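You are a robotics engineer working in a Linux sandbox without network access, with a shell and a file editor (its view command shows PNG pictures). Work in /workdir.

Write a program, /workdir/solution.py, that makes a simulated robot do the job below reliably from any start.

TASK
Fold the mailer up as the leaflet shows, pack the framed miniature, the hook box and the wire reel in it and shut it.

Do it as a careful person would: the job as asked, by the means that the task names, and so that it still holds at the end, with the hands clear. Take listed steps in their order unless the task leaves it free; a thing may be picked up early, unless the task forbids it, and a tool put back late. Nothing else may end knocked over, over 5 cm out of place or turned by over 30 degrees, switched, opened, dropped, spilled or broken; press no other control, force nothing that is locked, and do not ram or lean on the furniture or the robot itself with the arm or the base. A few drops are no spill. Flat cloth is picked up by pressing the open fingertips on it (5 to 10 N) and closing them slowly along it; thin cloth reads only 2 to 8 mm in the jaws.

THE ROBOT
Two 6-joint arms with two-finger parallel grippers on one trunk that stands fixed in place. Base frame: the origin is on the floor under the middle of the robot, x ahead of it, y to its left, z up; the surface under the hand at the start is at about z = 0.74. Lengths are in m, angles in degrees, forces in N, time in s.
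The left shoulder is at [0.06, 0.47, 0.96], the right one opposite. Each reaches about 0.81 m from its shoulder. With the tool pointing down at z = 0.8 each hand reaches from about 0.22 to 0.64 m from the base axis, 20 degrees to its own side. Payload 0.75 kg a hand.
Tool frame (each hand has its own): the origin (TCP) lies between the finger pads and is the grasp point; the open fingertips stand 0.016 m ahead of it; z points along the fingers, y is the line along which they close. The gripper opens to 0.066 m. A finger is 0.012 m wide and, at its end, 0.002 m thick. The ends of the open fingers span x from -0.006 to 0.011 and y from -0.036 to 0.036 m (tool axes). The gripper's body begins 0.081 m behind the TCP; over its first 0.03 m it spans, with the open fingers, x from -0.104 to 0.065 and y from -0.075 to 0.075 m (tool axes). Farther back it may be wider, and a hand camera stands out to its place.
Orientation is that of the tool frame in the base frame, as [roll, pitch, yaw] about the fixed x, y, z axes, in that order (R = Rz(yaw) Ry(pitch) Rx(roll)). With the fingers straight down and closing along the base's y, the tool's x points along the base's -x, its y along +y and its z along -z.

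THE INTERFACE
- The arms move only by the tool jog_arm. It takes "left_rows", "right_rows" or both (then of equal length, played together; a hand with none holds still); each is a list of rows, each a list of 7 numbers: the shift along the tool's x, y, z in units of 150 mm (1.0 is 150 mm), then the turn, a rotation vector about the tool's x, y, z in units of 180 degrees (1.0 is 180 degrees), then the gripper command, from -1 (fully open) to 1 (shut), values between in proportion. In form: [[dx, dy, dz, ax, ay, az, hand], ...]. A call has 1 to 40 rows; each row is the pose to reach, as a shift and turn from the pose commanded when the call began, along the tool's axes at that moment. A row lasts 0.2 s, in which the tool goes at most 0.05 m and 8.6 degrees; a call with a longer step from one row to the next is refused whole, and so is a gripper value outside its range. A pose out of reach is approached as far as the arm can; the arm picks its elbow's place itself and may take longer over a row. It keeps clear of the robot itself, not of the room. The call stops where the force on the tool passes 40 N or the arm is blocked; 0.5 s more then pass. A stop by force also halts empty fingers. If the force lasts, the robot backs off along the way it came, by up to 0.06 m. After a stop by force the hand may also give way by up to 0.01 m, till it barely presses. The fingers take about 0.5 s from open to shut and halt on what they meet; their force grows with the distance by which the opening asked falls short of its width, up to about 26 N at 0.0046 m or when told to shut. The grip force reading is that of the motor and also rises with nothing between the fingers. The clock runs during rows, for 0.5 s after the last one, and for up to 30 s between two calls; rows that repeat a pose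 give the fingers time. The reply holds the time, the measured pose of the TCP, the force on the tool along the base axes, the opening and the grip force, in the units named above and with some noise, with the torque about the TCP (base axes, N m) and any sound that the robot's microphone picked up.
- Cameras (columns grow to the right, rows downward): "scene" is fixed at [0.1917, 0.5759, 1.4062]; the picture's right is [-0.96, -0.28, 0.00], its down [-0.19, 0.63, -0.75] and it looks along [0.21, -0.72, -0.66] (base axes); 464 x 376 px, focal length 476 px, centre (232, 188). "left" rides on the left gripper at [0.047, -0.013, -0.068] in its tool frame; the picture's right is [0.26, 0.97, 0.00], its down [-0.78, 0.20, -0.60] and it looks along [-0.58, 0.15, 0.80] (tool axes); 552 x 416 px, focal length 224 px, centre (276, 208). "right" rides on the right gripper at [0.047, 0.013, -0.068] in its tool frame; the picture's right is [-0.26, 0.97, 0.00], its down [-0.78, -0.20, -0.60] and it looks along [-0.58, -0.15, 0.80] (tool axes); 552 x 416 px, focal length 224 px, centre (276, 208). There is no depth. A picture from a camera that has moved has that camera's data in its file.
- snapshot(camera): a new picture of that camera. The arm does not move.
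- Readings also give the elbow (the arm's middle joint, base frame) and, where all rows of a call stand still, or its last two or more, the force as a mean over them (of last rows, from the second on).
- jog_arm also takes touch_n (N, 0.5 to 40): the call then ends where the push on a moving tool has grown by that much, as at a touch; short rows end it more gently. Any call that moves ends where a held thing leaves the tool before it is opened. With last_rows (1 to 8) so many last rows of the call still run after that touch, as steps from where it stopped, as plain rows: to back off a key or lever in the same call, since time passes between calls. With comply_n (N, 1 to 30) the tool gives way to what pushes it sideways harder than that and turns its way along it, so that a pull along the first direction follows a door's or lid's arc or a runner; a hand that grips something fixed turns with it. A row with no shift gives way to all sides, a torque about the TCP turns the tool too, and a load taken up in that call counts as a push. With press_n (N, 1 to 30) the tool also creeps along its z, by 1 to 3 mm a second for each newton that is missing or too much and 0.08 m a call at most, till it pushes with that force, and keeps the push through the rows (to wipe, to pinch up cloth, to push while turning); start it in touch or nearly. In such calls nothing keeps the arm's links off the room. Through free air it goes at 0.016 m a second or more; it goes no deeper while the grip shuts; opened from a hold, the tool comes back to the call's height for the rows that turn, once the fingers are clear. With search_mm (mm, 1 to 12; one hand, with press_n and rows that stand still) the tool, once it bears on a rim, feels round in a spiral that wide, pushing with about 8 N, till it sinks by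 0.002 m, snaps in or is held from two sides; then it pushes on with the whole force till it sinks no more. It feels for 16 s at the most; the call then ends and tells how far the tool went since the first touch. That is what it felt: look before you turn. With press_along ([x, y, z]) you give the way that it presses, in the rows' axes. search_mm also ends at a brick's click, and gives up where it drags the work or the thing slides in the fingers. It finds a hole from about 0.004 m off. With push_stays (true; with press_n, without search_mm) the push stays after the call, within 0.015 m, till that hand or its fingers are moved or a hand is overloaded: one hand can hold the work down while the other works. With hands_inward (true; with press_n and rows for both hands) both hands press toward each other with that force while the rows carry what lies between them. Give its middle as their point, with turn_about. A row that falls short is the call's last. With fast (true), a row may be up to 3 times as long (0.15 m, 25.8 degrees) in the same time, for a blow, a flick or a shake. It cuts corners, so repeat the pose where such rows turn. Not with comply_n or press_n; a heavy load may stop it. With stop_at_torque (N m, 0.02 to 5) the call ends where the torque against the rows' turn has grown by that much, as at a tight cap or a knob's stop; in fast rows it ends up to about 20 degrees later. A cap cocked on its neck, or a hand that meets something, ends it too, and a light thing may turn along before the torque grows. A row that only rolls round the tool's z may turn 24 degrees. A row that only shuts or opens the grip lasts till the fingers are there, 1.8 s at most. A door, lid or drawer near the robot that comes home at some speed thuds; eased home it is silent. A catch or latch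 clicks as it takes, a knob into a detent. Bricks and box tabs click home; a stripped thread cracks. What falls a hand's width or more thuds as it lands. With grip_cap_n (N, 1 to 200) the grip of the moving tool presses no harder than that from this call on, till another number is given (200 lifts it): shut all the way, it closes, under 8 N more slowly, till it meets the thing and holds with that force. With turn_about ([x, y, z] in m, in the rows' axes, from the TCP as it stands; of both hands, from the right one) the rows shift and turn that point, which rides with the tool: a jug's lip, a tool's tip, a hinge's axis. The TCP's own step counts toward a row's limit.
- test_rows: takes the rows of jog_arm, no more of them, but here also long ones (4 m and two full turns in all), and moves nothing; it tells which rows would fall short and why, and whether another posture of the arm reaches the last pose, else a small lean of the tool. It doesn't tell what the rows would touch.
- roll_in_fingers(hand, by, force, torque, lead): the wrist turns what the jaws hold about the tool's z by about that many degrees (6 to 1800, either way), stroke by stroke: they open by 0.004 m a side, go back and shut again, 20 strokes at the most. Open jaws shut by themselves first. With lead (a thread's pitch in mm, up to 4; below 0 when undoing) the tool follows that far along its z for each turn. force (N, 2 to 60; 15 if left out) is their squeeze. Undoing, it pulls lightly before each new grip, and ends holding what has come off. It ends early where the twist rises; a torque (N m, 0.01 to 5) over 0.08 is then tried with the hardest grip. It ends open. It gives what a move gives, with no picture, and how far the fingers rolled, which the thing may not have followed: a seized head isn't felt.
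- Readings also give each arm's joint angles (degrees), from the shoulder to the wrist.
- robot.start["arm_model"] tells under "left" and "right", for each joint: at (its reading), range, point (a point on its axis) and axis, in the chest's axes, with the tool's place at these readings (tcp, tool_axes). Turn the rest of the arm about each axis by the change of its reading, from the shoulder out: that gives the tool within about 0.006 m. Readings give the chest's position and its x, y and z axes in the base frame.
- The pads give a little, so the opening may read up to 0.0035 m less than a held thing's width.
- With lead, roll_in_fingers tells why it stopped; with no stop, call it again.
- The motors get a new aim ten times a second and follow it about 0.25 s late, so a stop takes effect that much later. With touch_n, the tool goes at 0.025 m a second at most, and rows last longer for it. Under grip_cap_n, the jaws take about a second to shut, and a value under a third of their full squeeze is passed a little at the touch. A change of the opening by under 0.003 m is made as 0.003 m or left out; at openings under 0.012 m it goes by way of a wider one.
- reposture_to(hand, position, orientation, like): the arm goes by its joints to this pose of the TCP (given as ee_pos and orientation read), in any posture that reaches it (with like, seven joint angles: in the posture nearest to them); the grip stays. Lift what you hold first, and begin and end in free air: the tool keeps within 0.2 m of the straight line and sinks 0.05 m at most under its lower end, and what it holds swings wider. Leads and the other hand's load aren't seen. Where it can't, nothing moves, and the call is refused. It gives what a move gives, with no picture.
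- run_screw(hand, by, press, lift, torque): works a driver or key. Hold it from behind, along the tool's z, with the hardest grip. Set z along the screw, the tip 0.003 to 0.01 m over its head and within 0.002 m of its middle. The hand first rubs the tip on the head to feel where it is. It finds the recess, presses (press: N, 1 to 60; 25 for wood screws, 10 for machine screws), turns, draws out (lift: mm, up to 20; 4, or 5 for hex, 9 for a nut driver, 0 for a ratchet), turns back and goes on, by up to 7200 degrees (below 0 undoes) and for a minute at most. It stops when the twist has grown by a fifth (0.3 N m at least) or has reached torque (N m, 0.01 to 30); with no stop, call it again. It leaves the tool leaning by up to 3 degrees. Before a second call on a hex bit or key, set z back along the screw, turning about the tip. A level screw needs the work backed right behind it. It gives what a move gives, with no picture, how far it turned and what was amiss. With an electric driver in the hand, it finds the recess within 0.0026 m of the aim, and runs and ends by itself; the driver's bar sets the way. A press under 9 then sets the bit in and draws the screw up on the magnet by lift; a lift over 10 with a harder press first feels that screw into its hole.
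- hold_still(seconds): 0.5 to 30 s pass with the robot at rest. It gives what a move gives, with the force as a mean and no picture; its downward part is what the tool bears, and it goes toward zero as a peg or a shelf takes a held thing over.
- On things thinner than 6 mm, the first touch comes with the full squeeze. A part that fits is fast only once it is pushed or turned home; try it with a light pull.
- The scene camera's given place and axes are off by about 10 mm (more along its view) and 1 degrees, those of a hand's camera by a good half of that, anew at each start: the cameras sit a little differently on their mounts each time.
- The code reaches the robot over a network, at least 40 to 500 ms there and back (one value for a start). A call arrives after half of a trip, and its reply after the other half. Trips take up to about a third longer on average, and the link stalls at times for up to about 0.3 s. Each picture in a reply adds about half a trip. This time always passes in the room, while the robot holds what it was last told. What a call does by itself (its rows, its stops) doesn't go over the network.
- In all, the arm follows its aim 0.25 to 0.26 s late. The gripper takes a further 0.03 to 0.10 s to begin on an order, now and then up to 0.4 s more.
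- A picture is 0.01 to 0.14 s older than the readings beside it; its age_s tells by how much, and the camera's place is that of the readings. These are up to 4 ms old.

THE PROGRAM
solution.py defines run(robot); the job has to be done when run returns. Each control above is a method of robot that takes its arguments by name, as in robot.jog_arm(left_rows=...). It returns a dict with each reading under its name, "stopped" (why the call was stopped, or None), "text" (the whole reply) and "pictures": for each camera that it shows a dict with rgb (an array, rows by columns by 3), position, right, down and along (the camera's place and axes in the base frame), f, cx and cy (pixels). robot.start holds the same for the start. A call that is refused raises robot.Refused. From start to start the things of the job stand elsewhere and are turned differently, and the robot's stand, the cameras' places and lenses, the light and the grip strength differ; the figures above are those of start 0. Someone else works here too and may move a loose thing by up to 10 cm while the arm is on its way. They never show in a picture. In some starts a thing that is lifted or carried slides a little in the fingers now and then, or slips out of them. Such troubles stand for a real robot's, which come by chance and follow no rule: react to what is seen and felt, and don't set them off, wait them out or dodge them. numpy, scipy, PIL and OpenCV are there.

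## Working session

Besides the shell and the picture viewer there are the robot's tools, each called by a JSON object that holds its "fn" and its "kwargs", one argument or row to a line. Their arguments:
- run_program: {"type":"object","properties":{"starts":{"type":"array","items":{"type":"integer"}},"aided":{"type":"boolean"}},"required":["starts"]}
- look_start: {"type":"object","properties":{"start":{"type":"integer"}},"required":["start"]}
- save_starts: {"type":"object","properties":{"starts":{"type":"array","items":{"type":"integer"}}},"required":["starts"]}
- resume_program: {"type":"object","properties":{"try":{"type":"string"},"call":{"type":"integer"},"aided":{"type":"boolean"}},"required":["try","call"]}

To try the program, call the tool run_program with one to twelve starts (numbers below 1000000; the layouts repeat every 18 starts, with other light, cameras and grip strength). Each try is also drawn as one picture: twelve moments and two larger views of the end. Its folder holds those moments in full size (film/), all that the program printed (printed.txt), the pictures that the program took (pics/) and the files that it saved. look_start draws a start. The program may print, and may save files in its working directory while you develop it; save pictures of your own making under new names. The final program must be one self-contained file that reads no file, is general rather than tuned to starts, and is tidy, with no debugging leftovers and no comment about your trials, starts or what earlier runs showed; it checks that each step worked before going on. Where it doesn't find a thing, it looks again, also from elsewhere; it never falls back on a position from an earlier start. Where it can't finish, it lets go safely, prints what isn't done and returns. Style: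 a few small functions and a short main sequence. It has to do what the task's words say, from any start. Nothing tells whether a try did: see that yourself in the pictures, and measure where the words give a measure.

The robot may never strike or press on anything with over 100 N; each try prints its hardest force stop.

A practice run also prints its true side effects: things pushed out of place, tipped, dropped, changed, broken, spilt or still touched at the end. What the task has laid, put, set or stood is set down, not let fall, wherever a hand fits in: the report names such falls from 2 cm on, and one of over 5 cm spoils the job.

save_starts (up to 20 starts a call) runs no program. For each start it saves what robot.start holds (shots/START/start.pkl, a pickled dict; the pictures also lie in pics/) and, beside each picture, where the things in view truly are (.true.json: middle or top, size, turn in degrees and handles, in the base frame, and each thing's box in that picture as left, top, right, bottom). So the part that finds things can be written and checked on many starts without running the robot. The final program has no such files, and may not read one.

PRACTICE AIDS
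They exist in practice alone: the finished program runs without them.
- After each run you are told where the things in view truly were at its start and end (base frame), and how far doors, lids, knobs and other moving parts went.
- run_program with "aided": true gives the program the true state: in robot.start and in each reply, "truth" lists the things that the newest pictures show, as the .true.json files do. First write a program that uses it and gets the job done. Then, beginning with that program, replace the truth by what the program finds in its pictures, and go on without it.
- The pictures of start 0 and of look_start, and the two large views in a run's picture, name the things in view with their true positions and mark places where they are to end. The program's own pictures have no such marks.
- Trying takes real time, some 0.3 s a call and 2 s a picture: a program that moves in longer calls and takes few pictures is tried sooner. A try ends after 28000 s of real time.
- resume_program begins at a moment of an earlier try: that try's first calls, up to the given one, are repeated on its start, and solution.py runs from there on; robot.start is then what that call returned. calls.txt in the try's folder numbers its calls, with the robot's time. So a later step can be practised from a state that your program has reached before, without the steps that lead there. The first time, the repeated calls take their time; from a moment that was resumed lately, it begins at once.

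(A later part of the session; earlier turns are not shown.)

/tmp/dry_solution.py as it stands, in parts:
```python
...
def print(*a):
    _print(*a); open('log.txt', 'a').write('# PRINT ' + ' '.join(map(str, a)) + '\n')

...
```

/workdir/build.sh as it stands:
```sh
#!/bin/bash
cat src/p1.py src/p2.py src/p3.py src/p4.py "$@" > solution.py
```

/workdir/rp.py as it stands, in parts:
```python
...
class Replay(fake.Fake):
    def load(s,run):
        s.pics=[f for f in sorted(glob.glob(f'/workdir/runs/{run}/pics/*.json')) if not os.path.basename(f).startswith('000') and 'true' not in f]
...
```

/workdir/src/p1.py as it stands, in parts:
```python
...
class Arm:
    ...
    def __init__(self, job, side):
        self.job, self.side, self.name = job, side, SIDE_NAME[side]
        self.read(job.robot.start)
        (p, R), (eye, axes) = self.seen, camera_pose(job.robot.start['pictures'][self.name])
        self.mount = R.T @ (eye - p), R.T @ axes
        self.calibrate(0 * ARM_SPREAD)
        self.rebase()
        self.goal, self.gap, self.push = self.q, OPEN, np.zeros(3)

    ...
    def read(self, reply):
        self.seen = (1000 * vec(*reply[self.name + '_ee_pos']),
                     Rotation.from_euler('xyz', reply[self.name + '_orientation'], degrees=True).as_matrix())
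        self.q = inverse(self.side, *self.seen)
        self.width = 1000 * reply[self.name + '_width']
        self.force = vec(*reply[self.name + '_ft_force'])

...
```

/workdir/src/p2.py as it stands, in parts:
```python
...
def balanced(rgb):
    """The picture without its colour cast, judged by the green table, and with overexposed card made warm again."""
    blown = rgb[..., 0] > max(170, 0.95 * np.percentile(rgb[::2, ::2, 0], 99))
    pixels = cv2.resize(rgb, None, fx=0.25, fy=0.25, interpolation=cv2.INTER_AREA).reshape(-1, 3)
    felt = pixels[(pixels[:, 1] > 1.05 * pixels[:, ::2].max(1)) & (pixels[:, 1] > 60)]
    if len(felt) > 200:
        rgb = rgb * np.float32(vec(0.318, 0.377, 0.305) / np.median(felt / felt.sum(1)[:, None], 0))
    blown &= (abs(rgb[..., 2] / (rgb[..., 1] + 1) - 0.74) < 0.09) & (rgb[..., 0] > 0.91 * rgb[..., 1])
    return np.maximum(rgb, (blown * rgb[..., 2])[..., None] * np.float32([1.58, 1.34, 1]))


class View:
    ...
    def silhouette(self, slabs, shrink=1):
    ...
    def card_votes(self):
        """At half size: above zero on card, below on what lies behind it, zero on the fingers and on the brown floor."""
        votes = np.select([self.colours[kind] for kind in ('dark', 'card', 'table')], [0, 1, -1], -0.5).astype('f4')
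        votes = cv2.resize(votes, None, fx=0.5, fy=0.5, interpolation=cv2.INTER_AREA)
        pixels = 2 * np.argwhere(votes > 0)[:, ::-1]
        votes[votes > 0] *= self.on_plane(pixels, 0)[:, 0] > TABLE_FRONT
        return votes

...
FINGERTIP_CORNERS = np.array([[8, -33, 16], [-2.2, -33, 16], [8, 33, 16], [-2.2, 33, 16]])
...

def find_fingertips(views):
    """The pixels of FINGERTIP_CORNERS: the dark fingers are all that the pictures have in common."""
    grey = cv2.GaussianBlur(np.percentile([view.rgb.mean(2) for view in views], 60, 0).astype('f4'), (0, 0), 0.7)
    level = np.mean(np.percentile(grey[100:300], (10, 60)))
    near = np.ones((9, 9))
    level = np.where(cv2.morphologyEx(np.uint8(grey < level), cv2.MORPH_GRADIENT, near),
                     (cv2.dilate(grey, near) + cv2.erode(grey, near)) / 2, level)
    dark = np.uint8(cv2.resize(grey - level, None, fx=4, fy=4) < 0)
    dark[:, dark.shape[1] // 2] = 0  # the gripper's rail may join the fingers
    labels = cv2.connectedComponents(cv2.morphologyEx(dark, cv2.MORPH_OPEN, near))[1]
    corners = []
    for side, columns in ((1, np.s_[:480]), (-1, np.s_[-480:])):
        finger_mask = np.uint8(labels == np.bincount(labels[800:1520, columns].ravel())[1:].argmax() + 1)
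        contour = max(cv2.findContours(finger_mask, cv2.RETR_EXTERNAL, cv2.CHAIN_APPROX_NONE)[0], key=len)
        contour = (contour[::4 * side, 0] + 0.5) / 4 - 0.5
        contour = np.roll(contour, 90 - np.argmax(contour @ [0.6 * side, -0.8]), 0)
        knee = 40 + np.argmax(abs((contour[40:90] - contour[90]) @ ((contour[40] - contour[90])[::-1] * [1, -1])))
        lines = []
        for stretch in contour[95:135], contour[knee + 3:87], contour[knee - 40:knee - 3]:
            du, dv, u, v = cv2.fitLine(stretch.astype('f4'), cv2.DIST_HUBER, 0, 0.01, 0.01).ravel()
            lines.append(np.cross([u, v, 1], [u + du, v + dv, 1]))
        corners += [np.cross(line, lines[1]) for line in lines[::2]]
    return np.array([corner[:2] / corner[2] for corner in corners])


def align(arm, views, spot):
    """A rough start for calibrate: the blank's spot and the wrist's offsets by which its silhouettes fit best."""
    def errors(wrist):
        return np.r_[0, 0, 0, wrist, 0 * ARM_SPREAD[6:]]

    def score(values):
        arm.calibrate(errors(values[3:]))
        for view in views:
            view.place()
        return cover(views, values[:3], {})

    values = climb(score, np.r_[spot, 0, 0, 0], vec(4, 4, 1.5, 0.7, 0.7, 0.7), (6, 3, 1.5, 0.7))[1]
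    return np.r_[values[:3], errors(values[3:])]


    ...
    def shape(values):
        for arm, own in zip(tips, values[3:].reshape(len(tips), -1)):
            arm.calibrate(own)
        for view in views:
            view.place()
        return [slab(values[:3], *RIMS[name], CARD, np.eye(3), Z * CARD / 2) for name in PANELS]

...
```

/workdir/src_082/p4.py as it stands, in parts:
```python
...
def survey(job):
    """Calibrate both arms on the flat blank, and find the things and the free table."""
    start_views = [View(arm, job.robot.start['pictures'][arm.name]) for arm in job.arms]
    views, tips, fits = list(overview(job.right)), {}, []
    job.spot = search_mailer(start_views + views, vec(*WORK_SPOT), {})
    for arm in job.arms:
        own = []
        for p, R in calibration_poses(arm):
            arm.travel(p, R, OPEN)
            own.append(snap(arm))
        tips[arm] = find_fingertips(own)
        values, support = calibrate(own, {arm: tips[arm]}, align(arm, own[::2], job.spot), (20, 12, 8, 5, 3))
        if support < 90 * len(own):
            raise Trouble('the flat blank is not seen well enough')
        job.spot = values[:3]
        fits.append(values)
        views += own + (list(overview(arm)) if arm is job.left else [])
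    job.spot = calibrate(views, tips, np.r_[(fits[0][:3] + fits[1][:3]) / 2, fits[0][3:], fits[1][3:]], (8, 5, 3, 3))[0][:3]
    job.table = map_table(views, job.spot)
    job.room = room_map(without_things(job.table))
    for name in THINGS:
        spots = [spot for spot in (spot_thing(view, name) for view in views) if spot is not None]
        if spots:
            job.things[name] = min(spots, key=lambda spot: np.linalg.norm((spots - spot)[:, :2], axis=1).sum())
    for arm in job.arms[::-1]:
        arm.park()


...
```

```bash
cd /workdir && cat > e22.py <<'P'
import pickle,numpy as np,cv2,fake,types
G=fake.load(); np.set_printoptions(precision=1,suppress=True,linewidth=200)
K=pickle.load(open('/tmp/looks_083_start1014.pkl','rb'))
def mk(d):
    v=G['View'].__new__(G['View']); v.__dict__.update(d); v.arm=types.SimpleNamespace(side=d['side'],blur=d['blur']); return v
for last,vs,spot,angles,exp,o in K:
    if last[:3] not in('395','410'): continue
    vs=[mk(d) for d in vs]; print(last,spot,exp)
    for v in vs: print([ (a,round(float(G['cover']([v],o[0],o[1]|{'right front ear':a})-G['cover']([v],o[0],o[1]|{'right front ear':92})))) for a in range(-5,110,10)])
    rows=[]
    for a in (15,92):
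        ims=[]
        for v in vs:
            im=np.clip(v.rgb,0,255).astype('u1').copy(); m=v.silhouette(G['mailer_slabs'](o[0],o[1]|{'right front ear':a}))
            cv2.drawContours(im,cv2.findContours(m,cv2.RETR_LIST,cv2.CHAIN_APPROX_NONE)[0],-1,(255,0,255),1)
            s=G['slab'](o[0],*G['RIMS']['right front ear'],3,*G['panel_frames'](o[1]|{'right front ear':a})['right front ear'])
            cv2.drawContours(im,cv2.findContours(v.silhouette([s]),cv2.RETR_LIST,cv2.CHAIN_APPROX_NONE)[0],-1,(0,255,255),1)
            ims.append(im)
        rows.append(np.hstack(ims))
    rows.append(np.hstack([np.dstack([cv2.resize(np.uint8(127+127*v.card_votes),None,fx=2,fy=2)]*3) for v in vs]))
    if last[:3]=='395': cv2.imwrite('v/e22.png',np.vstack(rows)[...,::-1])
P
python3 e22.py
```

```text
395_right.json [369.8 -58.5 -24.6] {'right front ear': 92}
[(-5, 9), (5, 1), (15, 0), (25, 0), (35, 0), (45, 0), (55, 0), (65, 0), (75, 0), (85, 0), (95, 0), (105, 0)]
[(-5, 15), (5, 52), (15, 49), (25, 2), (35, 1), (45, 0), (55, 1), (65, 0), (75, 0), (85, 0), (95, 0), (105, 0)]
410_right.json [372.4 -56.9 -22.9] {'right front ear': 92}
[(-5, 11), (5, 1), (15, 1), (25, 0), (35, 0), (45, 0), (55, 0), (65, 0), (75, 0), (85, 0), (95, 0), (105, 0)]
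[(-5, -31), (5, 12), (15, 30), (25, 8), (35, 1), (45, 0), (55, 0), (65, 0), (75, 0), (85, 0), (95, 0), (105, 0)]
```

View /workdir/v/e22.png

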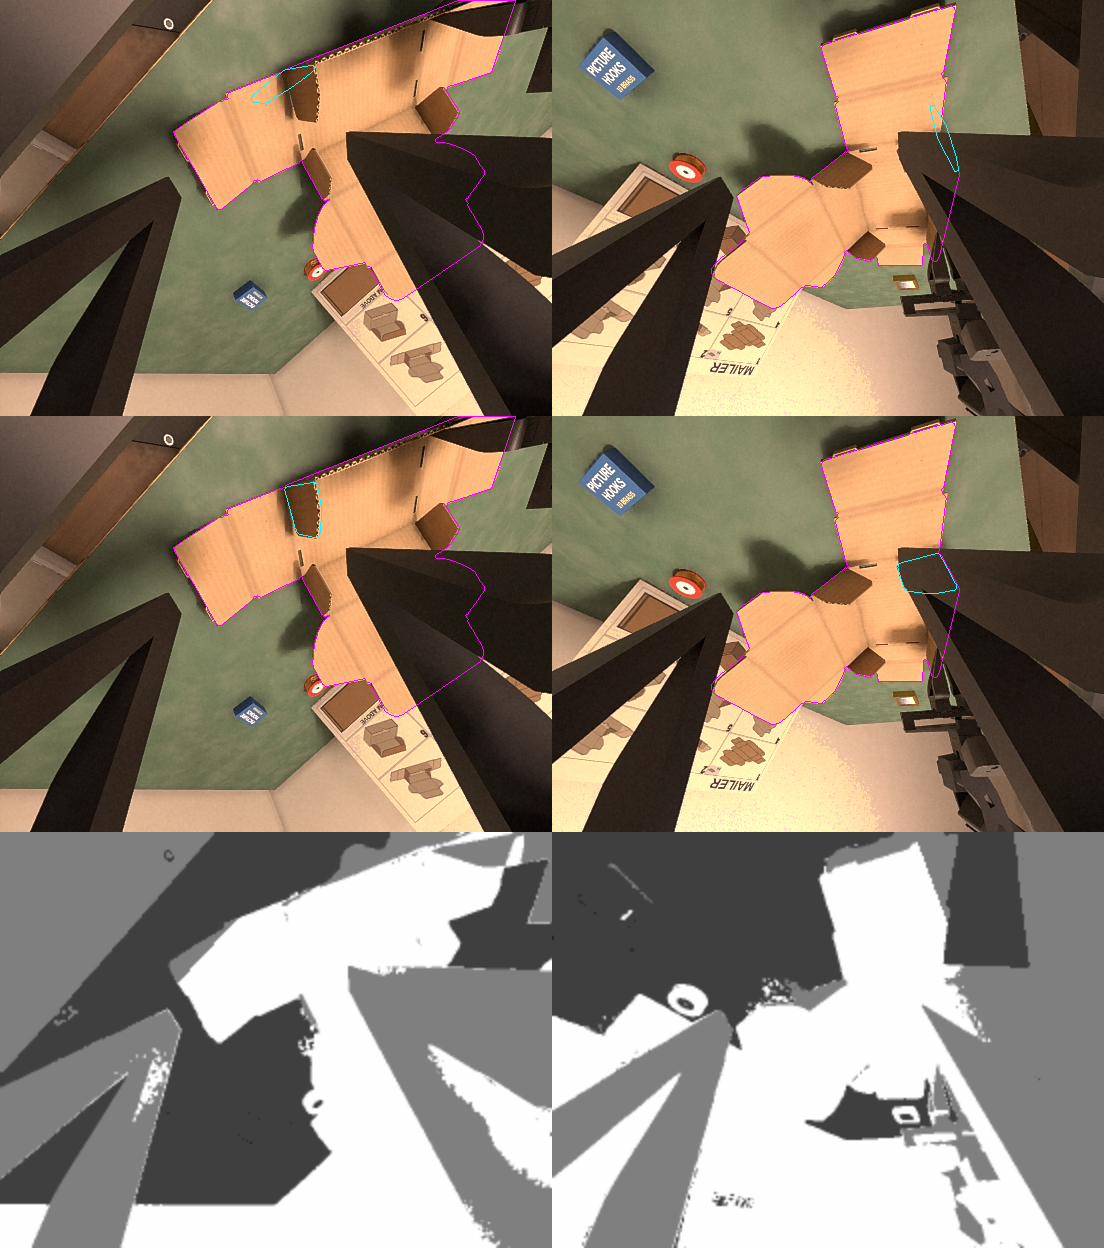

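{"fn": "save_starts", "kwargs": {
  "starts": [1000,1001,1002,1003,1004,1005,1006,1007,1008,1009,1010,1011,1012,1013,1015,1016,1017,1022,1030,1031]
}}

```text
shots/1000: start.pkl, pics/000_scene.true.json, pics/000_right.true.json, pics/000_left.true.json
shots/1001: start.pkl, pics/000_scene.true.json, pics/000_right.true.json, pics/000_left.true.json
shots/1002: start.pkl, pics/000_scene.true.json, pics/000_right.true.json, pics/000_left.true.json
shots/1003: start.pkl, pics/000_scene.true.json, pics/000_right.true.json, pics/000_left.true.json
shots/1004: start.pkl, pics/000_scene.true.json, pics/000_right.true.json, pics/000_left.true.json
shots/1005: start.pkl, pics/000_scene.true.json, pics/000_right.true.json, pics/000_left.true.json
shots/1006: start.pkl, pics/000_scene.true.json, pics/000_right.true.json, pics/000_left.true.json
shots/1007: start.pkl, pics/000_scene.true.json, pics/000_right.true.json, pics/000_left.true.json
shots/1008: start.pkl, pics/000_scene.true.json, pics/000_right.true.json, pics/000_left.true.json
shots/1009: start.pkl, pics/000_scene.true.json, pics/000_right.true.json, pics/000_left.true.json
shots/1010: start.pkl, pics/000_scene.true.json, pics/000_right.true.json, pics/000_left.true.json
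shots/1011: start.pkl, pics/000_scene.true.json, pics/000_right.true.json, pics/000_left.true.json
shots/1012: start.pkl, pics/000_scene.true.json, pics/000_right.true.json, pics/000_left.true.json
shots/1013: start.pkl, pics/000_scene.true.json, pics/000_right.true.json, pics/000_left.true.json
shots/1015: start.pkl, pics/000_scene.true.json, pics/000_right.true.json, pics/000_left.true.json
shots/1016: start.pkl, pics/000_scene.true.json, pics/000_right.true.json, pics/000_left.true.json
shots/1017: start.pkl, pics/000_scene.true.json, pics/000_right.true.json, pics/000_left.true.json
shots/1022: start.pkl, pics/000_scene.true.json, pics/000_right.true.json, pics/000_left.true.json
shots/1030: start.pkl, pics/000_scene.true.json, pics/000_right.true.json, pics/000_left.true.json
shots/1031: start.pkl, pics/000_scene.true.json, pics/000_right.true.json, pics/000_left.true.json
```

```bash
cd /workdir && nproc; cat lk.py | head -60; sed -n 1,184p src/p4.py
```

```text
2
"""lk.py RUN n1 n2 ..: redo the looks at these call numbers offline and draw them"""
exec(open('/workdir/off.py').read())
def load(run):
    job,S=loadrun(run); import os
    d=glob.glob(f'/workdir/runs/{run}')[0]; f=sorted(glob.glob(d+'/stage*.pkl'))[0]; st=pickle.loads(pickle.load(open(f,'rb'))[2])
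    for h in 'left','right': getattr(job,h).__dict__.update(st[h]|dict(job=job))
    job.frames=st.get('frames'); job.table=st['table']; return job,S
def believed(job,spot):
    (A,a),(B,b)=placed(job.frames[0]),placed(job.frames[1]); return vec(*(B@A.T@(placed(spot)[1]-a)+b)[:2],spot[2]+job.frames[1][2]-job.frames[0][2])
def tiny(n): return n if ' ' not in n else n[0].upper()+{'outer wall':'o','wall top':'t','inner wall':'i','front ear':'fe','back ear':'be','wing':'w'}[n.split(' ',1)[1]]
if __name__=='__main__':
    job,S=load(sys.argv[1]); ims=[]
    for s in S:
        if str(s['n']) in sys.argv[2:]:
            v=getview(s); spot,ang,sup=fit_mailer(v,s['belief'][0],s['belief'][1],s['expected'])
            print(s['n'],spot-believed(job,s['spots']['mailer']),sup,*[f"{tiny(n)} {ang[n]:.0f}/{s['angles'].get(n,0):.0f}" for n in PANELS if abs(ang[n]-s['angles'].get(n,0))>3 or n in s['expected']])
            sl=mailer_slabs(spot,ang); ims.append(label(overlay(v,sl,v.find_edges(sl,3),1.25),s['n']))
    sheet(ims,2)


# ---------------------------------------------------------------- packing

FINGER_CORNERS = np.array([[x, y, 0] for x in (-10, 10) for y in (-40, 40)])
HAND_CORNERS = np.array([[65, 0, -82], [0, 76, -85], [0, -76, -85], *[[-104, y, z] for y in (-22, 22) for z in (-112, -152)]])


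def carry_path(arm, name, turn):
    """Poses from the grasp on a thing, turned so from its place in the box, round the lid to that place."""
    thing, start, s = THINGS[name], arm.in_frame(placed(arm.job.things[name])[1])[0], arm.side
    (x, y), beside = thing.place, min(320, 235 + abs(turn))
    stops = np.array([(*start[:2], 8, turn), (*start[:2], 44, turn), (start[0], s * max(abs(start[1]), beside), 44, turn),
                      (20, s * beside, 44, 0), (x - 16, s * 235, 44, 0), (x - 16, s * 200, 92, 0), (x - 16, y, 92, 0),
                      (x - 6, y, 80, 0), (x - 4, y, 26, 0), (x, y, CARD + 8, 0)])
    steps = [*stops[:2], *np.linspace(*stops[2:4], 2 + int(abs(turn) / 10)), *stops[4:]]
    return [(step[:3], rot(Z, step[3]) @ arm.hand(0, thing.lean, 180)) for step in steps]


def lane(arm):
    """A place beside the box where the hand has room to turn."""
    return vec(10, 345 * arm.side, 130)


def room_among_things(job, name, points):
    """How far points of the mailer's frame lie from the other things on the table."""
    axes, origin = placed(job.spot)
    outlines = [thing_slabs(other, spot)[0][0, :, :2].astype('f4') for other, spot in job.things.items() if other != name]
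    return min((-cv2.pointPolygonTest(outline, point[:2], True) for outline in outlines for point in points @ axes.T + origin),
               default=99)


def ease(arm, name, turn):
    """The least margin of the joints, and of the hand from the other things, the leaflet, the mailer and the robot's stand."""
    path = carry_path(arm, name, turn)
    (axes, origin), (p, R) = placed(arm.job.spot), path[0]
    beside_fingers = room_among_things(arm.job, name, p + FINGER_CORNERS @ R.T)
    path = [(q, R) for q in np.linspace(lane(arm), p + 80 * Z, 5)] + path
    joints = np.array([arm.joints(p, R) for p, R in path])
    if abs(np.diff(joints, axis=0)).max() > 2:
        return -99
    corners = np.vstack([p + HAND_CORNERS @ R.T for p, R in path[:-5]])
    in_base = corners @ axes.T + origin
    margins = [room_at(arm.job.room, in_base), np.max(in_base[:, ::2] - (170, 845), 1),
               np.max(abs(corners) - (56, 105, 66), 1), np.max(abs(corners - 58 * X) - (8, 148, 230), 1)]
    return min(beside_fingers, np.min(margins) / 3, *map(joint_room, joints))


def grasp_turns(job, name):
    """The turns from its place in the box at which the hand can take the thing."""
    if len(THINGS[name].outline) > 4:
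        return np.arange(-360, 360, 20)
    return (job.things[name][2] - job.spot[2]) % 180 + np.arange(-360, 181, 180)


def best_turn(arm, name):
    """The turn with the easiest path, or None where the thing lies out of reach."""
    margins = {turn: ease(arm, name, turn) for turn in grasp_turns(arm.job, name)}
    turn = max(margins, key=lambda turn: min(margins[turn], 10) - abs(turn) / 100)
    return turn if margins[turn] > 2 else None


def search_table(job, name):
    """Look over both sides of the table, beginning where the thing was last seen; tells whether it lies there."""
    for arm in job.arms if job.things.pop(name, Y)[1] > 0 else job.arms[::-1]:
        arm.park()
        spots = (spot_thing(view, name) for view in chain([snap(arm)], overview(arm)))
        spot = next((spot for spot in spots if spot is not None), None)
        arm.park()
        if spot is not None:
            job.things[name] = spot
            return True
    return False


def things_in_box(arm):
    look(arm)
    views = []
    for y in (60, -20):
        arm.travel(vec(-25, y * arm.side, 140), arm.hand(0, 20), OPEN)
        views.append(snap(arm))
    arm.park()
    return {name for name in THINGS for view in views if seen_in_box(view, name)}


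def search_thing(job, name):
    if not search_table(job, name):
        if not any(name in things_in_box(arm) for arm in job.arms):
            raise Trouble(f'the {name} is not in sight')
        job.packed.add(name)


def hover(arm, name, p, R):
    """Go to a pose above the thing and look at it once more; tells whether it still lies as it did."""
    job, before = arm.job, arm.job.things[name]
    arm.travel(lane(arm), R, OPEN)
    for share in 1, 0.7:
        arm.go((share * p + (1 - share) * lane(arm), R))
        view = snap(arm)
        seen = {other: spot for other in job.things if (spot := spot_thing(view, other)) is not None}
        job.things |= seen
        if name in seen:
            arm.go((p, R))
            return np.linalg.norm((seen[name] - before)[:2]) < 15
    search_thing(job, name)
    return False


def drag_way(arm, name):
    """The shift that brings the thing nearest to a place beside the box, and keeps it clear of the other things."""
    axes, origin = placed(arm.job.spot)
    points = (thing_slabs(name, arm.job.things[name])[0][0] - origin) @ axes

    def cost(shift):
        rooms = [room_among_things(arm.job, name, points + share * shift) for share in (0.2, 0.4, 0.6, 0.8, 1)]
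        crowding = 20 * max(0, 4 - min(rooms)) + 5 * max(0, 25 - rooms[-1])
        return np.linalg.norm(points.mean(0) + shift - vec(60, 330 * arm.side, 0)) + crowding

    return min((vec(*polar(length, way), 0) for length in (35, 75) for way in range(0, 360, 15)), key=cost)


def drag_thing(arm, name):
    """Press on the thing and draw it to where it is easier to take."""
    def top():
        return arm.in_frame(placed(arm.job.things[name])[1])[0] + THINGS[name].height * Z

    p = top()
    away = p - arm.in_frame(vec(60, 470 * arm.side, 0))[0]
    turn = rot(Z, np.degrees(np.arctan2(away[1], away[0])))
    R = next((turn @ arm.hand(0, k) for k in range(10, 45, 5) if arm.joints(p, turn @ arm.hand(0, k))[1] < np.radians(60)),
             turn @ arm.hand(0, 45))
    if hover(arm, name, p - 85 * R[:, 2], R):
        p = top()
        arm.go((p + 12 * Z, R, 16))
        arm.go((p,), (p, R, None, -5 * Z), step=5)
        to = p + drag_way(arm, name)
        arm.go((to, R, None, -5 * Z), (to,), (to + 70 * Z, R, OPEN), step=10)
        arm.job.things[name][:2] += (placed(arm.job.spot)[0] @ (to - p))[:2]


def holds(arm, name):
    return abs(arm.width + 1 - THINGS[name].width) < 5


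def carry(arm, name, path):
    """Take the thing along the path into the box; if that fails with it in the hand, put it back."""
    arm.go((path[0][0] + 22 * Z, path[0][1]))
    arm.go(path[0], step=6)
    if arm.lag()[2] > 4:
        raise Trouble(f'the fingers came down on the {name}')
    arm.jaws(THINGS[name].width + 3)
    arm.jaws(0)
    done = 1
    try:
        for end, step in ((2, 10), (len(path) - 5, 20), (len(path) - 3, 20), (len(path) - 1, 10), (len(path), 5)):
            if not holds(arm, name):
                raise Trouble(f'the {name} is not in the fingers')
            arm.go(*path[done:end], step=step)
            done = end
        if not holds(arm, name) or arm.lag()[2] > 9:
            raise Trouble(f'the {name} did not go down into the box')
    except Trouble:
        if holds(arm, name):
            arm.go(*path[:done][::-1], step=15)
            arm.jaws(OPEN)
        raise
    arm.jaws(min(OPEN, THINGS[name].width + 6))
    arm.go(*path[-2:-5:-1], step=12)
    arm.go(path[-5])


def withdraw(arm):
    p, R = arm.pose(arm.goal)
    arm.go((vec(p[0], p[1], max(p[2], 100)), R), (lane(arm),))
    arm.park()


def fetch(arm, name):
    """Put the thing into the box, or else bring that nearer: draw it within reach, or see where it has gone."""
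    job, turn = arm.job, best_turn(arm, name)
    if turn is None:
        return drag_thing(arm, name)
    p, R = carry_path(arm, name, turn)[0]
    if hover(arm, name, p + 80 * Z, R):
```

```bash
cd /workdir && cp -r src src_083 && python3 - <<'P'
import re
p=open('src/p2.py').read()
old=p[p.index('def find_fingertips(views):'):p.index('def align(')]
new='''def find_fingers(views):
    """A mask of each open finger, at four times the pictures' size: the dark fingers are all that these have in common."""
    grey = cv2.GaussianBlur(np.percentile([view.rgb.mean(2) for view in views], 60, 0).astype('f4'), (0, 0), 0.7)
    level = np.mean(np.percentile(grey[100:300], (10, 60)))
    near = np.ones((9, 9))
    level = np.where(cv2.morphologyEx(np.uint8(grey < level), cv2.MORPH_GRADIENT, near),
                     (cv2.dilate(grey, near) + cv2.erode(grey, near)) / 2, level)
    dark = np.uint8(cv2.resize(grey - level, None, fx=4, fy=4) < 0)
    dark[:, dark.shape[1] // 2] = 0  # the gripper's rail may join the fingers
    labels = cv2.connectedComponents(cv2.morphologyEx(dark, cv2.MORPH_OPEN, near))[1]
    return [np.uint8(labels == np.bincount(labels[800:1520, columns].ravel())[1:].argmax() + 1)
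            for columns in (np.s_[:480], np.s_[-480:])]


def find_fingertips(masks):
    """The pixels of FINGERTIP_CORNERS."""
    corners = []
    for side, mask in zip((1, -1), masks):
        contour = max(cv2.findContours(mask, cv2.RETR_EXTERNAL, cv2.CHAIN_APPROX_NONE)[0], key=len)
        contour = (contour[::4 * side, 0] + 0.5) / 4 - 0.5
        contour = np.roll(contour, 90 - np.argmax(contour @ [0.6 * side, -0.8]), 0)
        knee = 40 + np.argmax(abs((contour[40:90] - contour[90]) @ ((contour[40] - contour[90])[::-1] * [1, -1])))
        lines = []
        for stretch in contour[95:135], contour[knee + 3:87], contour[knee - 40:knee - 3]:
            du, dv, u, v = cv2.fitLine(stretch.astype('f4'), cv2.DIST_HUBER, 0, 0.01, 0.01).ravel()
            lines.append(np.cross([u, v, 1], [u + du, v + dv, 1]))
        corners += [np.cross(line, lines[1]) for line in lines[::2]]
    return np.array([corner[:2] / corner[2] for corner in corners])


'''
p=p.replace(old,new)
a="""        votes = cv2.resize(votes, None, fx=0.5, fy=0.5, interpolation=cv2.INTER_AREA)
"""
assert a in p
p=p.replace(a,"""        votes = cv2.resize(votes, None, fx=0.5, fy=0.5, interpolation=cv2.INTER_AREA) * self.arm.clear_view
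""")
open('src/p2.py','w').write(p)
p=open('src/p4.py').read()
a="        tips[arm] = find_fingertips(own)\n"
assert a in p
p=p.replace(a,"""        masks = find_fingers(own)
        tips[arm], arm.clear_view = find_fingertips(masks), cv2.dilate(sum(masks)[4::8, 4::8], np.ones((3, 3))) == 0
""")
open('src/p4.py','w').write(p)
p=open('src/p1.py').read()
a="        self.mount = R.T @ (eye - p), R.T @ axes\n"
assert a in p
p=p.replace(a,a+"        self.clear_view = True  # where the open fingers leave the picture free, at half size\n")
open('src/p1.py','w').write(p)
P
cat src/p1.py src/p2.py src/p3.py src/p4.py > v/new.py
cat > e23.py <<'P'
import glob,numpy as np,cv2,fake,types
from PIL import Image
G=fake.load('/workdir/v/new.py'); ims=[]
for d in sorted(glob.glob('runs/08[23]_*')):
    fs=sorted(glob.glob(d+'/pics/*.png')); fs=[f for f in fs if '/000_' not in f]
    for own in fs[4:18],fs[22:36]:
        vs=[types.SimpleNamespace(rgb=G['balanced'](np.array(Image.open(f).convert('RGB'),'f4'))) for f in own]
        m=G['find_fingers'](vs); c=cv2.dilate(sum(m)[4::8,4::8],np.ones((3,3)))==0
        im=np.clip(cv2.resize(vs[3].rgb,None,fx=.5,fy=.5),0,255).astype('u1'); im[~c,2]=255
        ims.append(cv2.resize(im,None,fx=.75,fy=.75))
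cv2.imwrite('v/e23.png',np.vstack([np.hstack(ims[i:i+8]) for i in range(0,48,8)])[...,::-1])
P
python3 e23.py
```

```text
(no output)
```

View /workdir/v/e23.png

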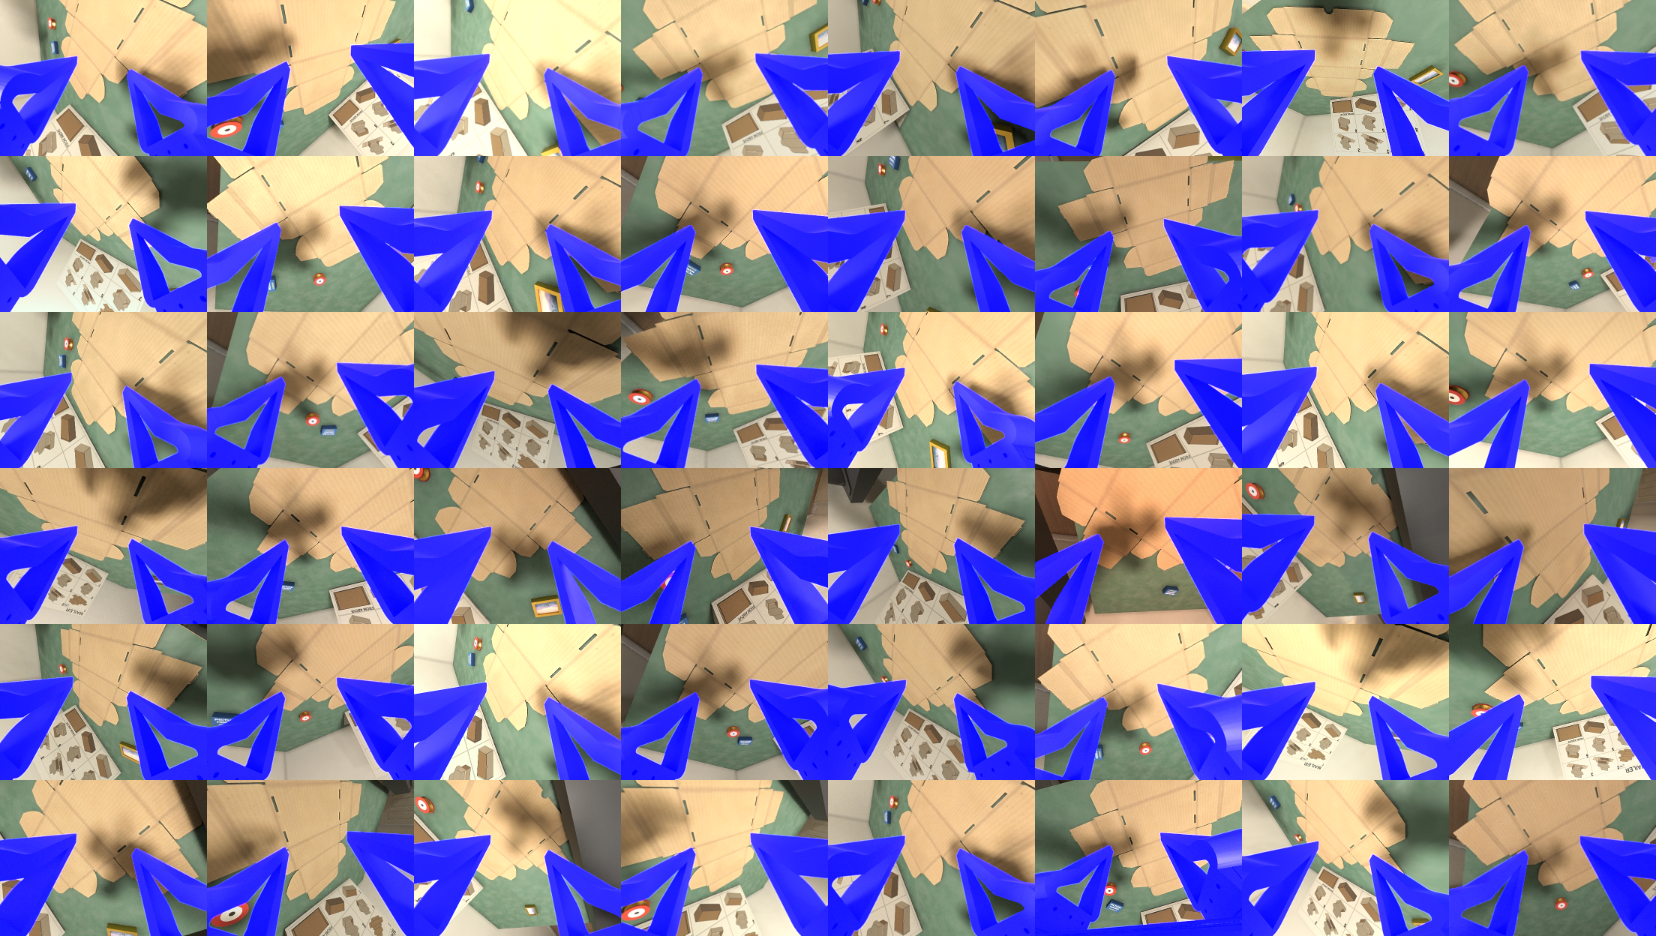

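```bash
cd /workdir && cat > e24.py <<'P'
import glob,numpy as np,cv2
from PIL import Image
np.set_printoptions(precision=2,suppress=True,linewidth=200)
ref=np.array([0.318,0.377,0.305])
def gains(rgb,its):
    px=cv2.resize(rgb,None,fx=.25,fy=.25,interpolation=cv2.INTER_AREA).reshape(-1,3); g=np.ones(3); o=[]
    for t in its:
        p=px*g; f=px[(p[:,1]>t*p[:,::2].max(1))&(p[:,1]>60)]
        if len(f)>200: g=ref/np.median(f/f.sum(1)[:,None],0)
        o.append((len(f),g[0]/g[1],g[2]/g[1]))
    return o
for d in sorted(glob.glob('runs/08[23]_*')):
    for c in 'left','right':
        fs=sorted(glob.glob(d+f'/pics/*{c}.png'))[::2]
        o=np.array([gains(np.array(Image.open(f).convert('RGB'),'f4'),(1.05,1.05,1.05)) for f in fs])
        print(d[-4:],c,'few',(o[:,0,0]<=200).sum(),len(fs),'R1',np.percentile(o[:,0,1],(0,50,100)),'R3',np.percentile(o[:,2,1],(0,50,100)),'B1',np.percentile(o[:,0,2],(0,50,100)),'B3',np.percentile(o[:,2,2],(0,50,100)))
P
python3 e24.py
```

```text
1000 left few 0 27 R1 [1.   1.01 1.02] R3 [1.   1.01 1.02] B1 [0.93 0.93 0.95] B3 [0.93 0.93 0.95]
1000 right few 0 37 R1 [1.   1.   1.02] R3 [1.   1.   1.02] B1 [0.93 0.94 0.95] B3 [0.93 0.94 0.95]
1001 left few 0 26 R1 [1.   1.01 1.04] R3 [1.   1.01 1.04] B1 [0.92 0.93 0.94] B3 [0.92 0.93 0.94]
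1001 right few 0 35 R1 [1.01 1.02 1.05] R3 [1.01 1.02 1.05] B1 [0.93 0.94 0.96] B3 [0.93 0.94 0.96]
1002 left few 0 26 R1 [0.99 0.99 1.  ] R3 [0.99 0.99 1.  ] B1 [0.96 0.97 0.98] B3 [0.96 0.97 0.98]
1002 right few 0 37 R1 [0.97 0.98 0.99] R3 [0.97 0.98 0.99] B1 [0.97 0.99 1.  ] B3 [0.97 0.99 1.  ]
1003 left few 0 27 R1 [1.   1.01 1.01] R3 [1.   1.01 1.01] B1 [0.99 1.   1.02] B3 [0.99 1.   1.02]
1003 right few 0 35 R1 [0.95 0.96 0.98] R3 [0.95 0.96 0.98] B1 [1.02 1.03 1.06] B3 [1.02 1.03 1.06]
1004 left few 0 28 R1 [0.94 0.94 0.95] R3 [0.94 0.94 0.95] B1 [1.01 1.02 1.04] B3 [1.   1.02 1.04]
1004 right few 0 39 R1 [0.93 0.94 0.96] R3 [0.85 0.94 0.96] B1 [0.99 1.01 1.03] B3 [0.99 1.01 1.03]
1005 left few 0 29 R1 [1.04 1.05 1.05] R3 [1.04 1.05 1.05] B1 [0.93 0.93 0.95] B3 [0.93 0.93 0.95]
1005 right few 0 36 R1 [0.98 0.99 1.  ] R3 [0.98 0.99 1.  ] B1 [0.88 0.89 0.9 ] B3 [0.88 0.89 0.9 ]
1006 left few 0 27 R1 [1.03 1.03 1.04] R3 [1.03 1.04 1.04] B1 [0.95 0.95 0.96] B3 [0.95 0.95 0.96]
1006 right few 0 37 R1 [1.01 1.02 1.03] R3 [1.01 1.02 1.03] B1 [0.98 0.99 0.99] B3 [0.98 0.99 0.99]
1007 left few 0 26 R1 [1.01 1.02 1.03] R3 [1.01 1.02 1.03] B1 [0.91 0.92 0.93] B3 [0.91 0.92 0.93]
1007 right few 0 37 R1 [1.01 1.03 1.04] R3 [1.01 1.03 1.04] B1 [0.93 0.94 0.95] B3 [0.93 0.94 0.95]
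1008 left few 0 27 R1 [0.95 0.96 0.96] R3 [0.95 0.96 0.96] B1 [1.03 1.03 1.06] B3 [1.03 1.04 1.06]
1008 right few 0 36 R1 [0.97 0.99 1.  ] R3 [0.97 0.99 1.  ] B1 [0.99 1.01 1.02] B3 [0.99 1.01 1.02]
1009 left few 0 26 R1 [0.97 0.98 0.99] R3 [0.97 0.98 0.99] B1 [1.04 1.05 1.06] B3 [1.04 1.05 1.06]
1009 right few 0 35 R1 [0.94 0.95 0.97] R3 [0.94 0.95 0.97] B1 [1.06 1.07 1.08] B3 [1.06 1.07 1.08]
1010 left few 0 26 R1 [1.07 1.08 1.08] R3 [1.07 1.08 1.08] B1 [0.94 0.95 0.96] B3 [0.94 0.95 0.96]
1010 right few 0 36 R1 [1.06 1.08 1.09] R3 [1.06 1.08 1.09] B1 [0.9  0.91 0.92] B3 [0.9  0.91 0.92]
1011 left few 0 26 R1 [1.06 1.07 1.08] R3 [1.06 1.07 1.08] B1 [0.91 0.92 0.94] B3 [0.91 0.92 0.94]
1011 right few 0 36 R1 [1.09 1.1  1.11] R3 [1.09 1.11 1.12] B1 [0.9  0.91 0.93] B3 [0.9  0.91 0.93]
1012 left few 0 26 R1 [0.94 0.95 0.96] R3 [0.94 0.95 0.96] B1 [1.04 1.05 1.06] B3 [1.04 1.05 1.06]
1012 right few 0 35 R1 [0.99 1.   1.01] R3 [0.99 1.   1.01] B1 [1.02 1.03 1.04] B3 [1.02 1.03 1.04]
1013 left few 0 26 R1 [1.01 1.02 1.03] R3 [1.01 1.02 1.03] B1 [0.99 0.99 1.  ] B3 [0.99 0.99 1.  ]
1013 right few 0 35 R1 [1.   1.01 1.02] R3 [1.   1.01 1.02] B1 [1.   1.01 1.02] B3 [1.   1.01 1.02]
1014 left few 0 16 R1 [1.   1.01 1.02] R3 [1.   1.01 1.02] B1 [0.96 0.97 0.98] B3 [0.96 0.97 0.98]
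1014 right few 30 30 R1 [1. 1. 1.] R3 [1. 1. 1.] B1 [1. 1. 1.] B3 [1. 1. 1.]
1015 left few 0 26 R1 [1.02 1.04 1.07] R3 [1.02 1.04 1.07] B1 [0.93 0.94 0.95] B3 [0.93 0.94 0.95]
1015 right few 0 35 R1 [1.01 1.04 1.06] R3 [1.01 1.04 1.06] B1 [0.95 0.96 0.98] B3 [0.95 0.96 0.98]
1016 left few 0 26 R1 [1.   1.01 1.02] R3 [1.   1.01 1.02] B1 [0.96 0.97 0.98] B3 [0.96 0.97 0.98]
1016 right few 0 35 R1 [0.96 0.97 0.99] R3 [0.96 0.97 0.99] B1 [0.97 0.99 1.  ] B3 [0.97 0.99 1.  ]
1017 left few 0 28 R1 [0.98 0.99 1.  ] R3 [0.98 0.99 1.  ] B1 [0.99 1.   1.01] B3 [0.99 1.   1.01]
1017 right few 0 35 R1 [1.01 1.02 1.03] R3 [1.01 1.02 1.03] B1 [0.99 1.   1.01] B3 [0.99 1.   1.01]
1022 left few 0 29 R1 [1.   1.01 1.02] R3 [1.   1.01 1.02] B1 [0.97 0.98 1.  ] B3 [0.97 0.98 1.  ]
1022 right few 0 36 R1 [0.98 0.99 1.01] R3 [0.98 0.99 1.01] B1 [0.99 1.   1.01] B3 [0.99 1.   1.01]
1030 left few 0 26 R1 [1.01 1.01 1.04] R3 [1.01 1.02 1.04] B1 [0.92 0.93 0.94] B3 [0.92 0.93 0.94]
1030 right few 0 35 R1 [0.99 1.01 1.03] R3 [0.99 1.01 1.03] B1 [0.92 0.94 0.95] B3 [0.92 0.94 0.95]
1031 left few 0 27 R1 [0.97 0.97 0.99] R3 [0.97 0.97 0.99] B1 [0.99 0.99 1.01] B3 [0.99 0.99 1.01]
1031 right few 0 36 R1 [0.97 0.98 1.  ] R3 [0.97 0.98 1.  ] B1 [0.99 1.   1.02] B3 [0.99 1.   1.02]
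1033 left few 0 26 R1 [0.99 1.   1.01] R3 [0.99 1.   1.01] B1 [0.95 0.96 0.97] B3 [0.95 0.96 0.97]
1033 right few 0 35 R1 [0.99 1.   1.01] R3 [0.99 1.   1.01] B1 [0.98 0.99 1.  ] B3 [0.98 0.99 1.  ]
1035 left few 0 26 R1 [0.99 0.99 1.  ] R3 [0.99 0.99 1.  ] B1 [0.97 0.97 0.99] B3 [0.97 0.97 0.99]
1035 right few 0 35 R1 [1.05 1.06 1.08] R3 [1.05 1.06 1.08] B1 [0.94 0.94 0.95] B3 [0.94 0.94 0.95]
1040 left few 0 28 R1 [1.01 1.02 1.03] R3 [1.01 1.02 1.03] B1 [0.96 0.97 0.98] B3 [0.96 0.97 0.98]
1040 right few 0 37 R1 [1.01 1.02 1.04] R3 [1.01 1.02 1.04] B1 [0.96 0.97 0.98] B3 [0.96 0.97 0.98]
```

```bash
cd /workdir && python3 rp.py 083_start1014 v/new.py 2>&1 | tail -5 | cut -c1-260
```

```text
272_right.json 1 [368.5 -59.1 -24.6] {'front': 31, 'back': 32, 'left back ear': 90, 'right back ear': 91} 139
274_left.json 1 [368.4 -59.1 -24.6] {'front': 30, 'back': 32, 'left back ear': 90, 'right back ear': 90} 183
280_right.json 1 [369.4 -60.3 -24.7] {'front': 30, 'back': 32, 'left back ear': 90, 'right back ear': 90} 120
295_right.json 1 [368.6 -60.  -24.7] {'front': 31, 'back': 48, 'left back ear': 91, 'right back ear': 90} 130
ORDER left 298_right.json
```

```bash
cd /workdir && python3 - <<'P'
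p=open('src/p2.py').read()
a="    felt = pixels[(pixels[:, 1] > 1.05 * pixels[:, ::2].max(1)) & (pixels[:, 1] > 60)]\n"
assert a in p
p=p.replace(a,"""    greenness = pixels[:, 1] / (pixels[:, 0] + 1) * (pixels[:, 1] > np.maximum(60, 0.9 * pixels[:, 2]))
    felt = pixels[greenness > 0.9 * max(1, np.percentile(greenness, 97))]
""")
open('src/p2.py','w').write(p)
P
cat src/p1.py src/p2.py src/p3.py src/p4.py > v/new.py
cat > e25.py <<'P'
import glob,numpy as np,cv2,sys
from PIL import Image
np.set_printoptions(precision=2,suppress=True,linewidth=200)
ref=np.array([0.318,0.377,0.305])
def g(f):
    if len(f)<=200: return np.array([np.nan]*2)
    k=ref/np.median(f/f.sum(1)[:,None],0); return np.array([k[0]/k[1],k[2]/k[1]])
def small(rgb): return cv2.resize(rgb,None,fx=.25,fy=.25,interpolation=cv2.INTER_AREA).reshape(-1,3)
def old(p): return g(p[(p[:,1]>1.05*p[:,::2].max(1))&(p[:,1]>60)])
def new(p):
    gr=p[:,1]/(p[:,0]+1)*(p[:,1]>np.maximum(60,.9*p[:,2])); return g(p[gr>.9*max(1,np.percentile(gr,97))])
for d in sorted(glob.glob('runs/08[23]_*')):
    for c in 'left','right':
        P=[small(np.array(Image.open(f).convert('RGB'),'f4')) for f in sorted(glob.glob(d+f'/pics/*{c}.png'))]
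        o=np.array([old(p) for p in P]); n=np.array([new(p) for p in P]); m=np.nanmedian(n,0)
        s=f'{d[-4:]} {c} {m} vs old {np.nanmax(abs(n-o)) if np.isfinite(o).any() else -1:.3f} spread {np.nanmax(abs(n-m)):.3f} nan {np.isnan(n[:,0]).sum()}'
        for cast in (1.2,1,.85),(.84,1,1.18):
            k=np.array([new(np.minimum(255,p*m[[0,0,1]]**[1,0,1]*cast).astype('f4')) for p in P])*np.array(cast)[::2]
            s+=f' | {np.nanmax(abs(k-1)):.3f} {np.isnan(k[:,0]).sum()}'
        print(s)
P
python3 e25.py
```

```text
1000 left [1.01 0.93] vs old 0.001 spread 0.019 nan 0 | 0.018 0 | 0.020 0
1000 right [1.   0.94] vs old 0.001 spread 0.015 nan 0 | 0.104 0 | 0.015 0
1001 left [1.01 0.93] vs old 0.001 spread 0.024 nan 0 | 0.045 0 | 0.023 0
1001 right [1.02 0.94] vs old 0.002 spread 0.031 nan 0 | 0.048 0 | 0.030 0
1002 left [0.99 0.97] vs old 0.001 spread 0.013 nan 0 | 0.013 0 | 0.014 0
1002 right [0.98 0.99] vs old 0.000 spread 0.015 nan 0 | 0.014 0 | 0.016 0
1003 left [1.01 1.  ] vs old 0.001 spread 0.025 nan 0 | 0.018 0 | 0.025 0
1003 right [0.96 1.03] vs old 0.001 spread 0.025 nan 0 | 0.109 0 | 0.025 0
1004 left [0.94 1.02] vs old 0.015 spread 0.027 nan 0 | 0.079 0 | 0.026 0
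1004 right [0.94 1.01] vs old 0.002 spread 0.021 nan 0 | 0.049 0 | 0.021 0
1005 left [1.05 0.93] vs old 0.003 spread 0.023 nan 0 | 0.016 0 | 0.024 0
1005 right [0.99 0.89] vs old 0.000 spread 0.013 nan 0 | 0.016 0 | 0.015 0
1006 left [1.04 0.95] vs old 0.002 spread 0.009 nan 0 | 0.009 0 | 0.010 0
1006 right [1.02 0.99] vs old 0.002 spread 0.013 nan 0 | 0.013 0 | 0.013 0
1007 left [1.02 0.92] vs old 0.002 spread 0.013 nan 0 | 0.013 0 | 0.014 0
1007 right [1.03 0.94] vs old 0.001 spread 0.019 nan 0 | 0.039 0 | 0.018 0
1008 left [0.96 1.03] vs old 0.001 spread 0.027 nan 0 | 0.012 0 | 0.026 0
1008 right [0.99 1.01] vs old 0.001 spread 0.019 nan 0 | 0.019 0 | 0.019 0
1009 left [0.98 1.05] vs old 0.001 spread 0.011 nan 0 | 0.011 0 | 0.011 0
1009 right [0.95 1.07] vs old 0.001 spread 0.015 nan 0 | 0.016 0 | 0.016 0
1010 left [1.08 0.95] vs old 0.003 spread 0.014 nan 0 | 0.008 0 | 0.015 0
1010 right [1.08 0.91] vs old 0.003 spread 0.017 nan 0 | 0.015 0 | 0.016 0
1011 left [1.07 0.92] vs old 0.003 spread 0.021 nan 0 | 0.017 0 | 0.023 0
1011 right [1.11 0.91] vs old 0.012 spread 0.016 nan 0 | 0.070 0 | 0.015 0
1012 left [0.95 1.05] vs old 0.001 spread 0.014 nan 0 | 0.013 0 | 0.014 0
1012 right [1.   1.03] vs old 0.001 spread 0.015 nan 0 | 0.054 0 | 0.015 0
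1013 left [1.02 0.99] vs old 0.001 spread 0.017 nan 0 | 0.017 0 | 0.017 0
1013 right [1.01 1.01] vs old 0.001 spread 0.017 nan 0 | 0.016 0 | 0.016 0
1014 left [1.01 0.97] vs old 0.001 spread 0.015 nan 0 | 0.015 0 | 0.015 0
1014 right [0.85 1.09] vs old 0.029 spread 0.014 nan 0 | 0.012 0 | 0.013 0
1015 left [1.04 0.94] vs old 0.003 spread 0.034 nan 0 | 0.033 0 | 0.033 0
1015 right [1.04 0.96] vs old 0.002 spread 0.030 nan 0 | 0.027 0 | 0.029 0
1016 left [1.01 0.97] vs old 0.002 spread 0.013 nan 0 | 0.013 0 | 0.013 0
1016 right [0.97 0.99] vs old 0.001 spread 0.015 nan 0 | 0.015 0 | 0.015 0
1017 left [0.99 1.  ] vs old 0.001 spread 0.020 nan 0 | 0.090 0 | 0.021 0
1017 right [1.02 1.  ] vs old 0.001 spread 0.014 nan 0 | 0.014 0 | 0.015 0
1022 left [1.01 0.98] vs old 0.001 spread 0.017 nan 0 | 0.017 0 | 0.017 0
1022 right [1. 1.] vs old 0.001 spread 0.013 nan 0 | 0.042 0 | 0.013 0
1030 left [1.01 0.93] vs old 0.001 spread 0.021 nan 0 | 0.065 0 | 0.021 0
1030 right [1.01 0.94] vs old 0.001 spread 0.024 nan 0 | 0.077 0 | 0.024 0
1031 left [0.97 0.99] vs old 0.000 spread 0.013 nan 0 | 0.067 0 | 0.014 0
1031 right [0.99 1.  ] vs old 0.001 spread 0.017 nan 0 | 0.017 0 | 0.017 0
1033 left [1.   0.96] vs old 0.001 spread 0.011 nan 0 | 0.029 0 | 0.011 0
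1033 right [1.   0.99] vs old 0.001 spread 0.014 nan 0 | 0.018 0 | 0.014 0
1035 left [0.99 0.97] vs old 0.001 spread 0.019 nan 0 | 0.019 0 | 0.019 0
1035 right [1.06 0.94] vs old 0.003 spread 0.017 nan 0 | 0.016 0 | 0.016 0
1040 left [1.02 0.97] vs old 0.002 spread 0.015 nan 0 | 0.014 0 | 0.016 0
1040 right [1.02 0.97] vs old 0.002 spread 0.014 nan 0 | 0.020 0 | 0.013 0
```

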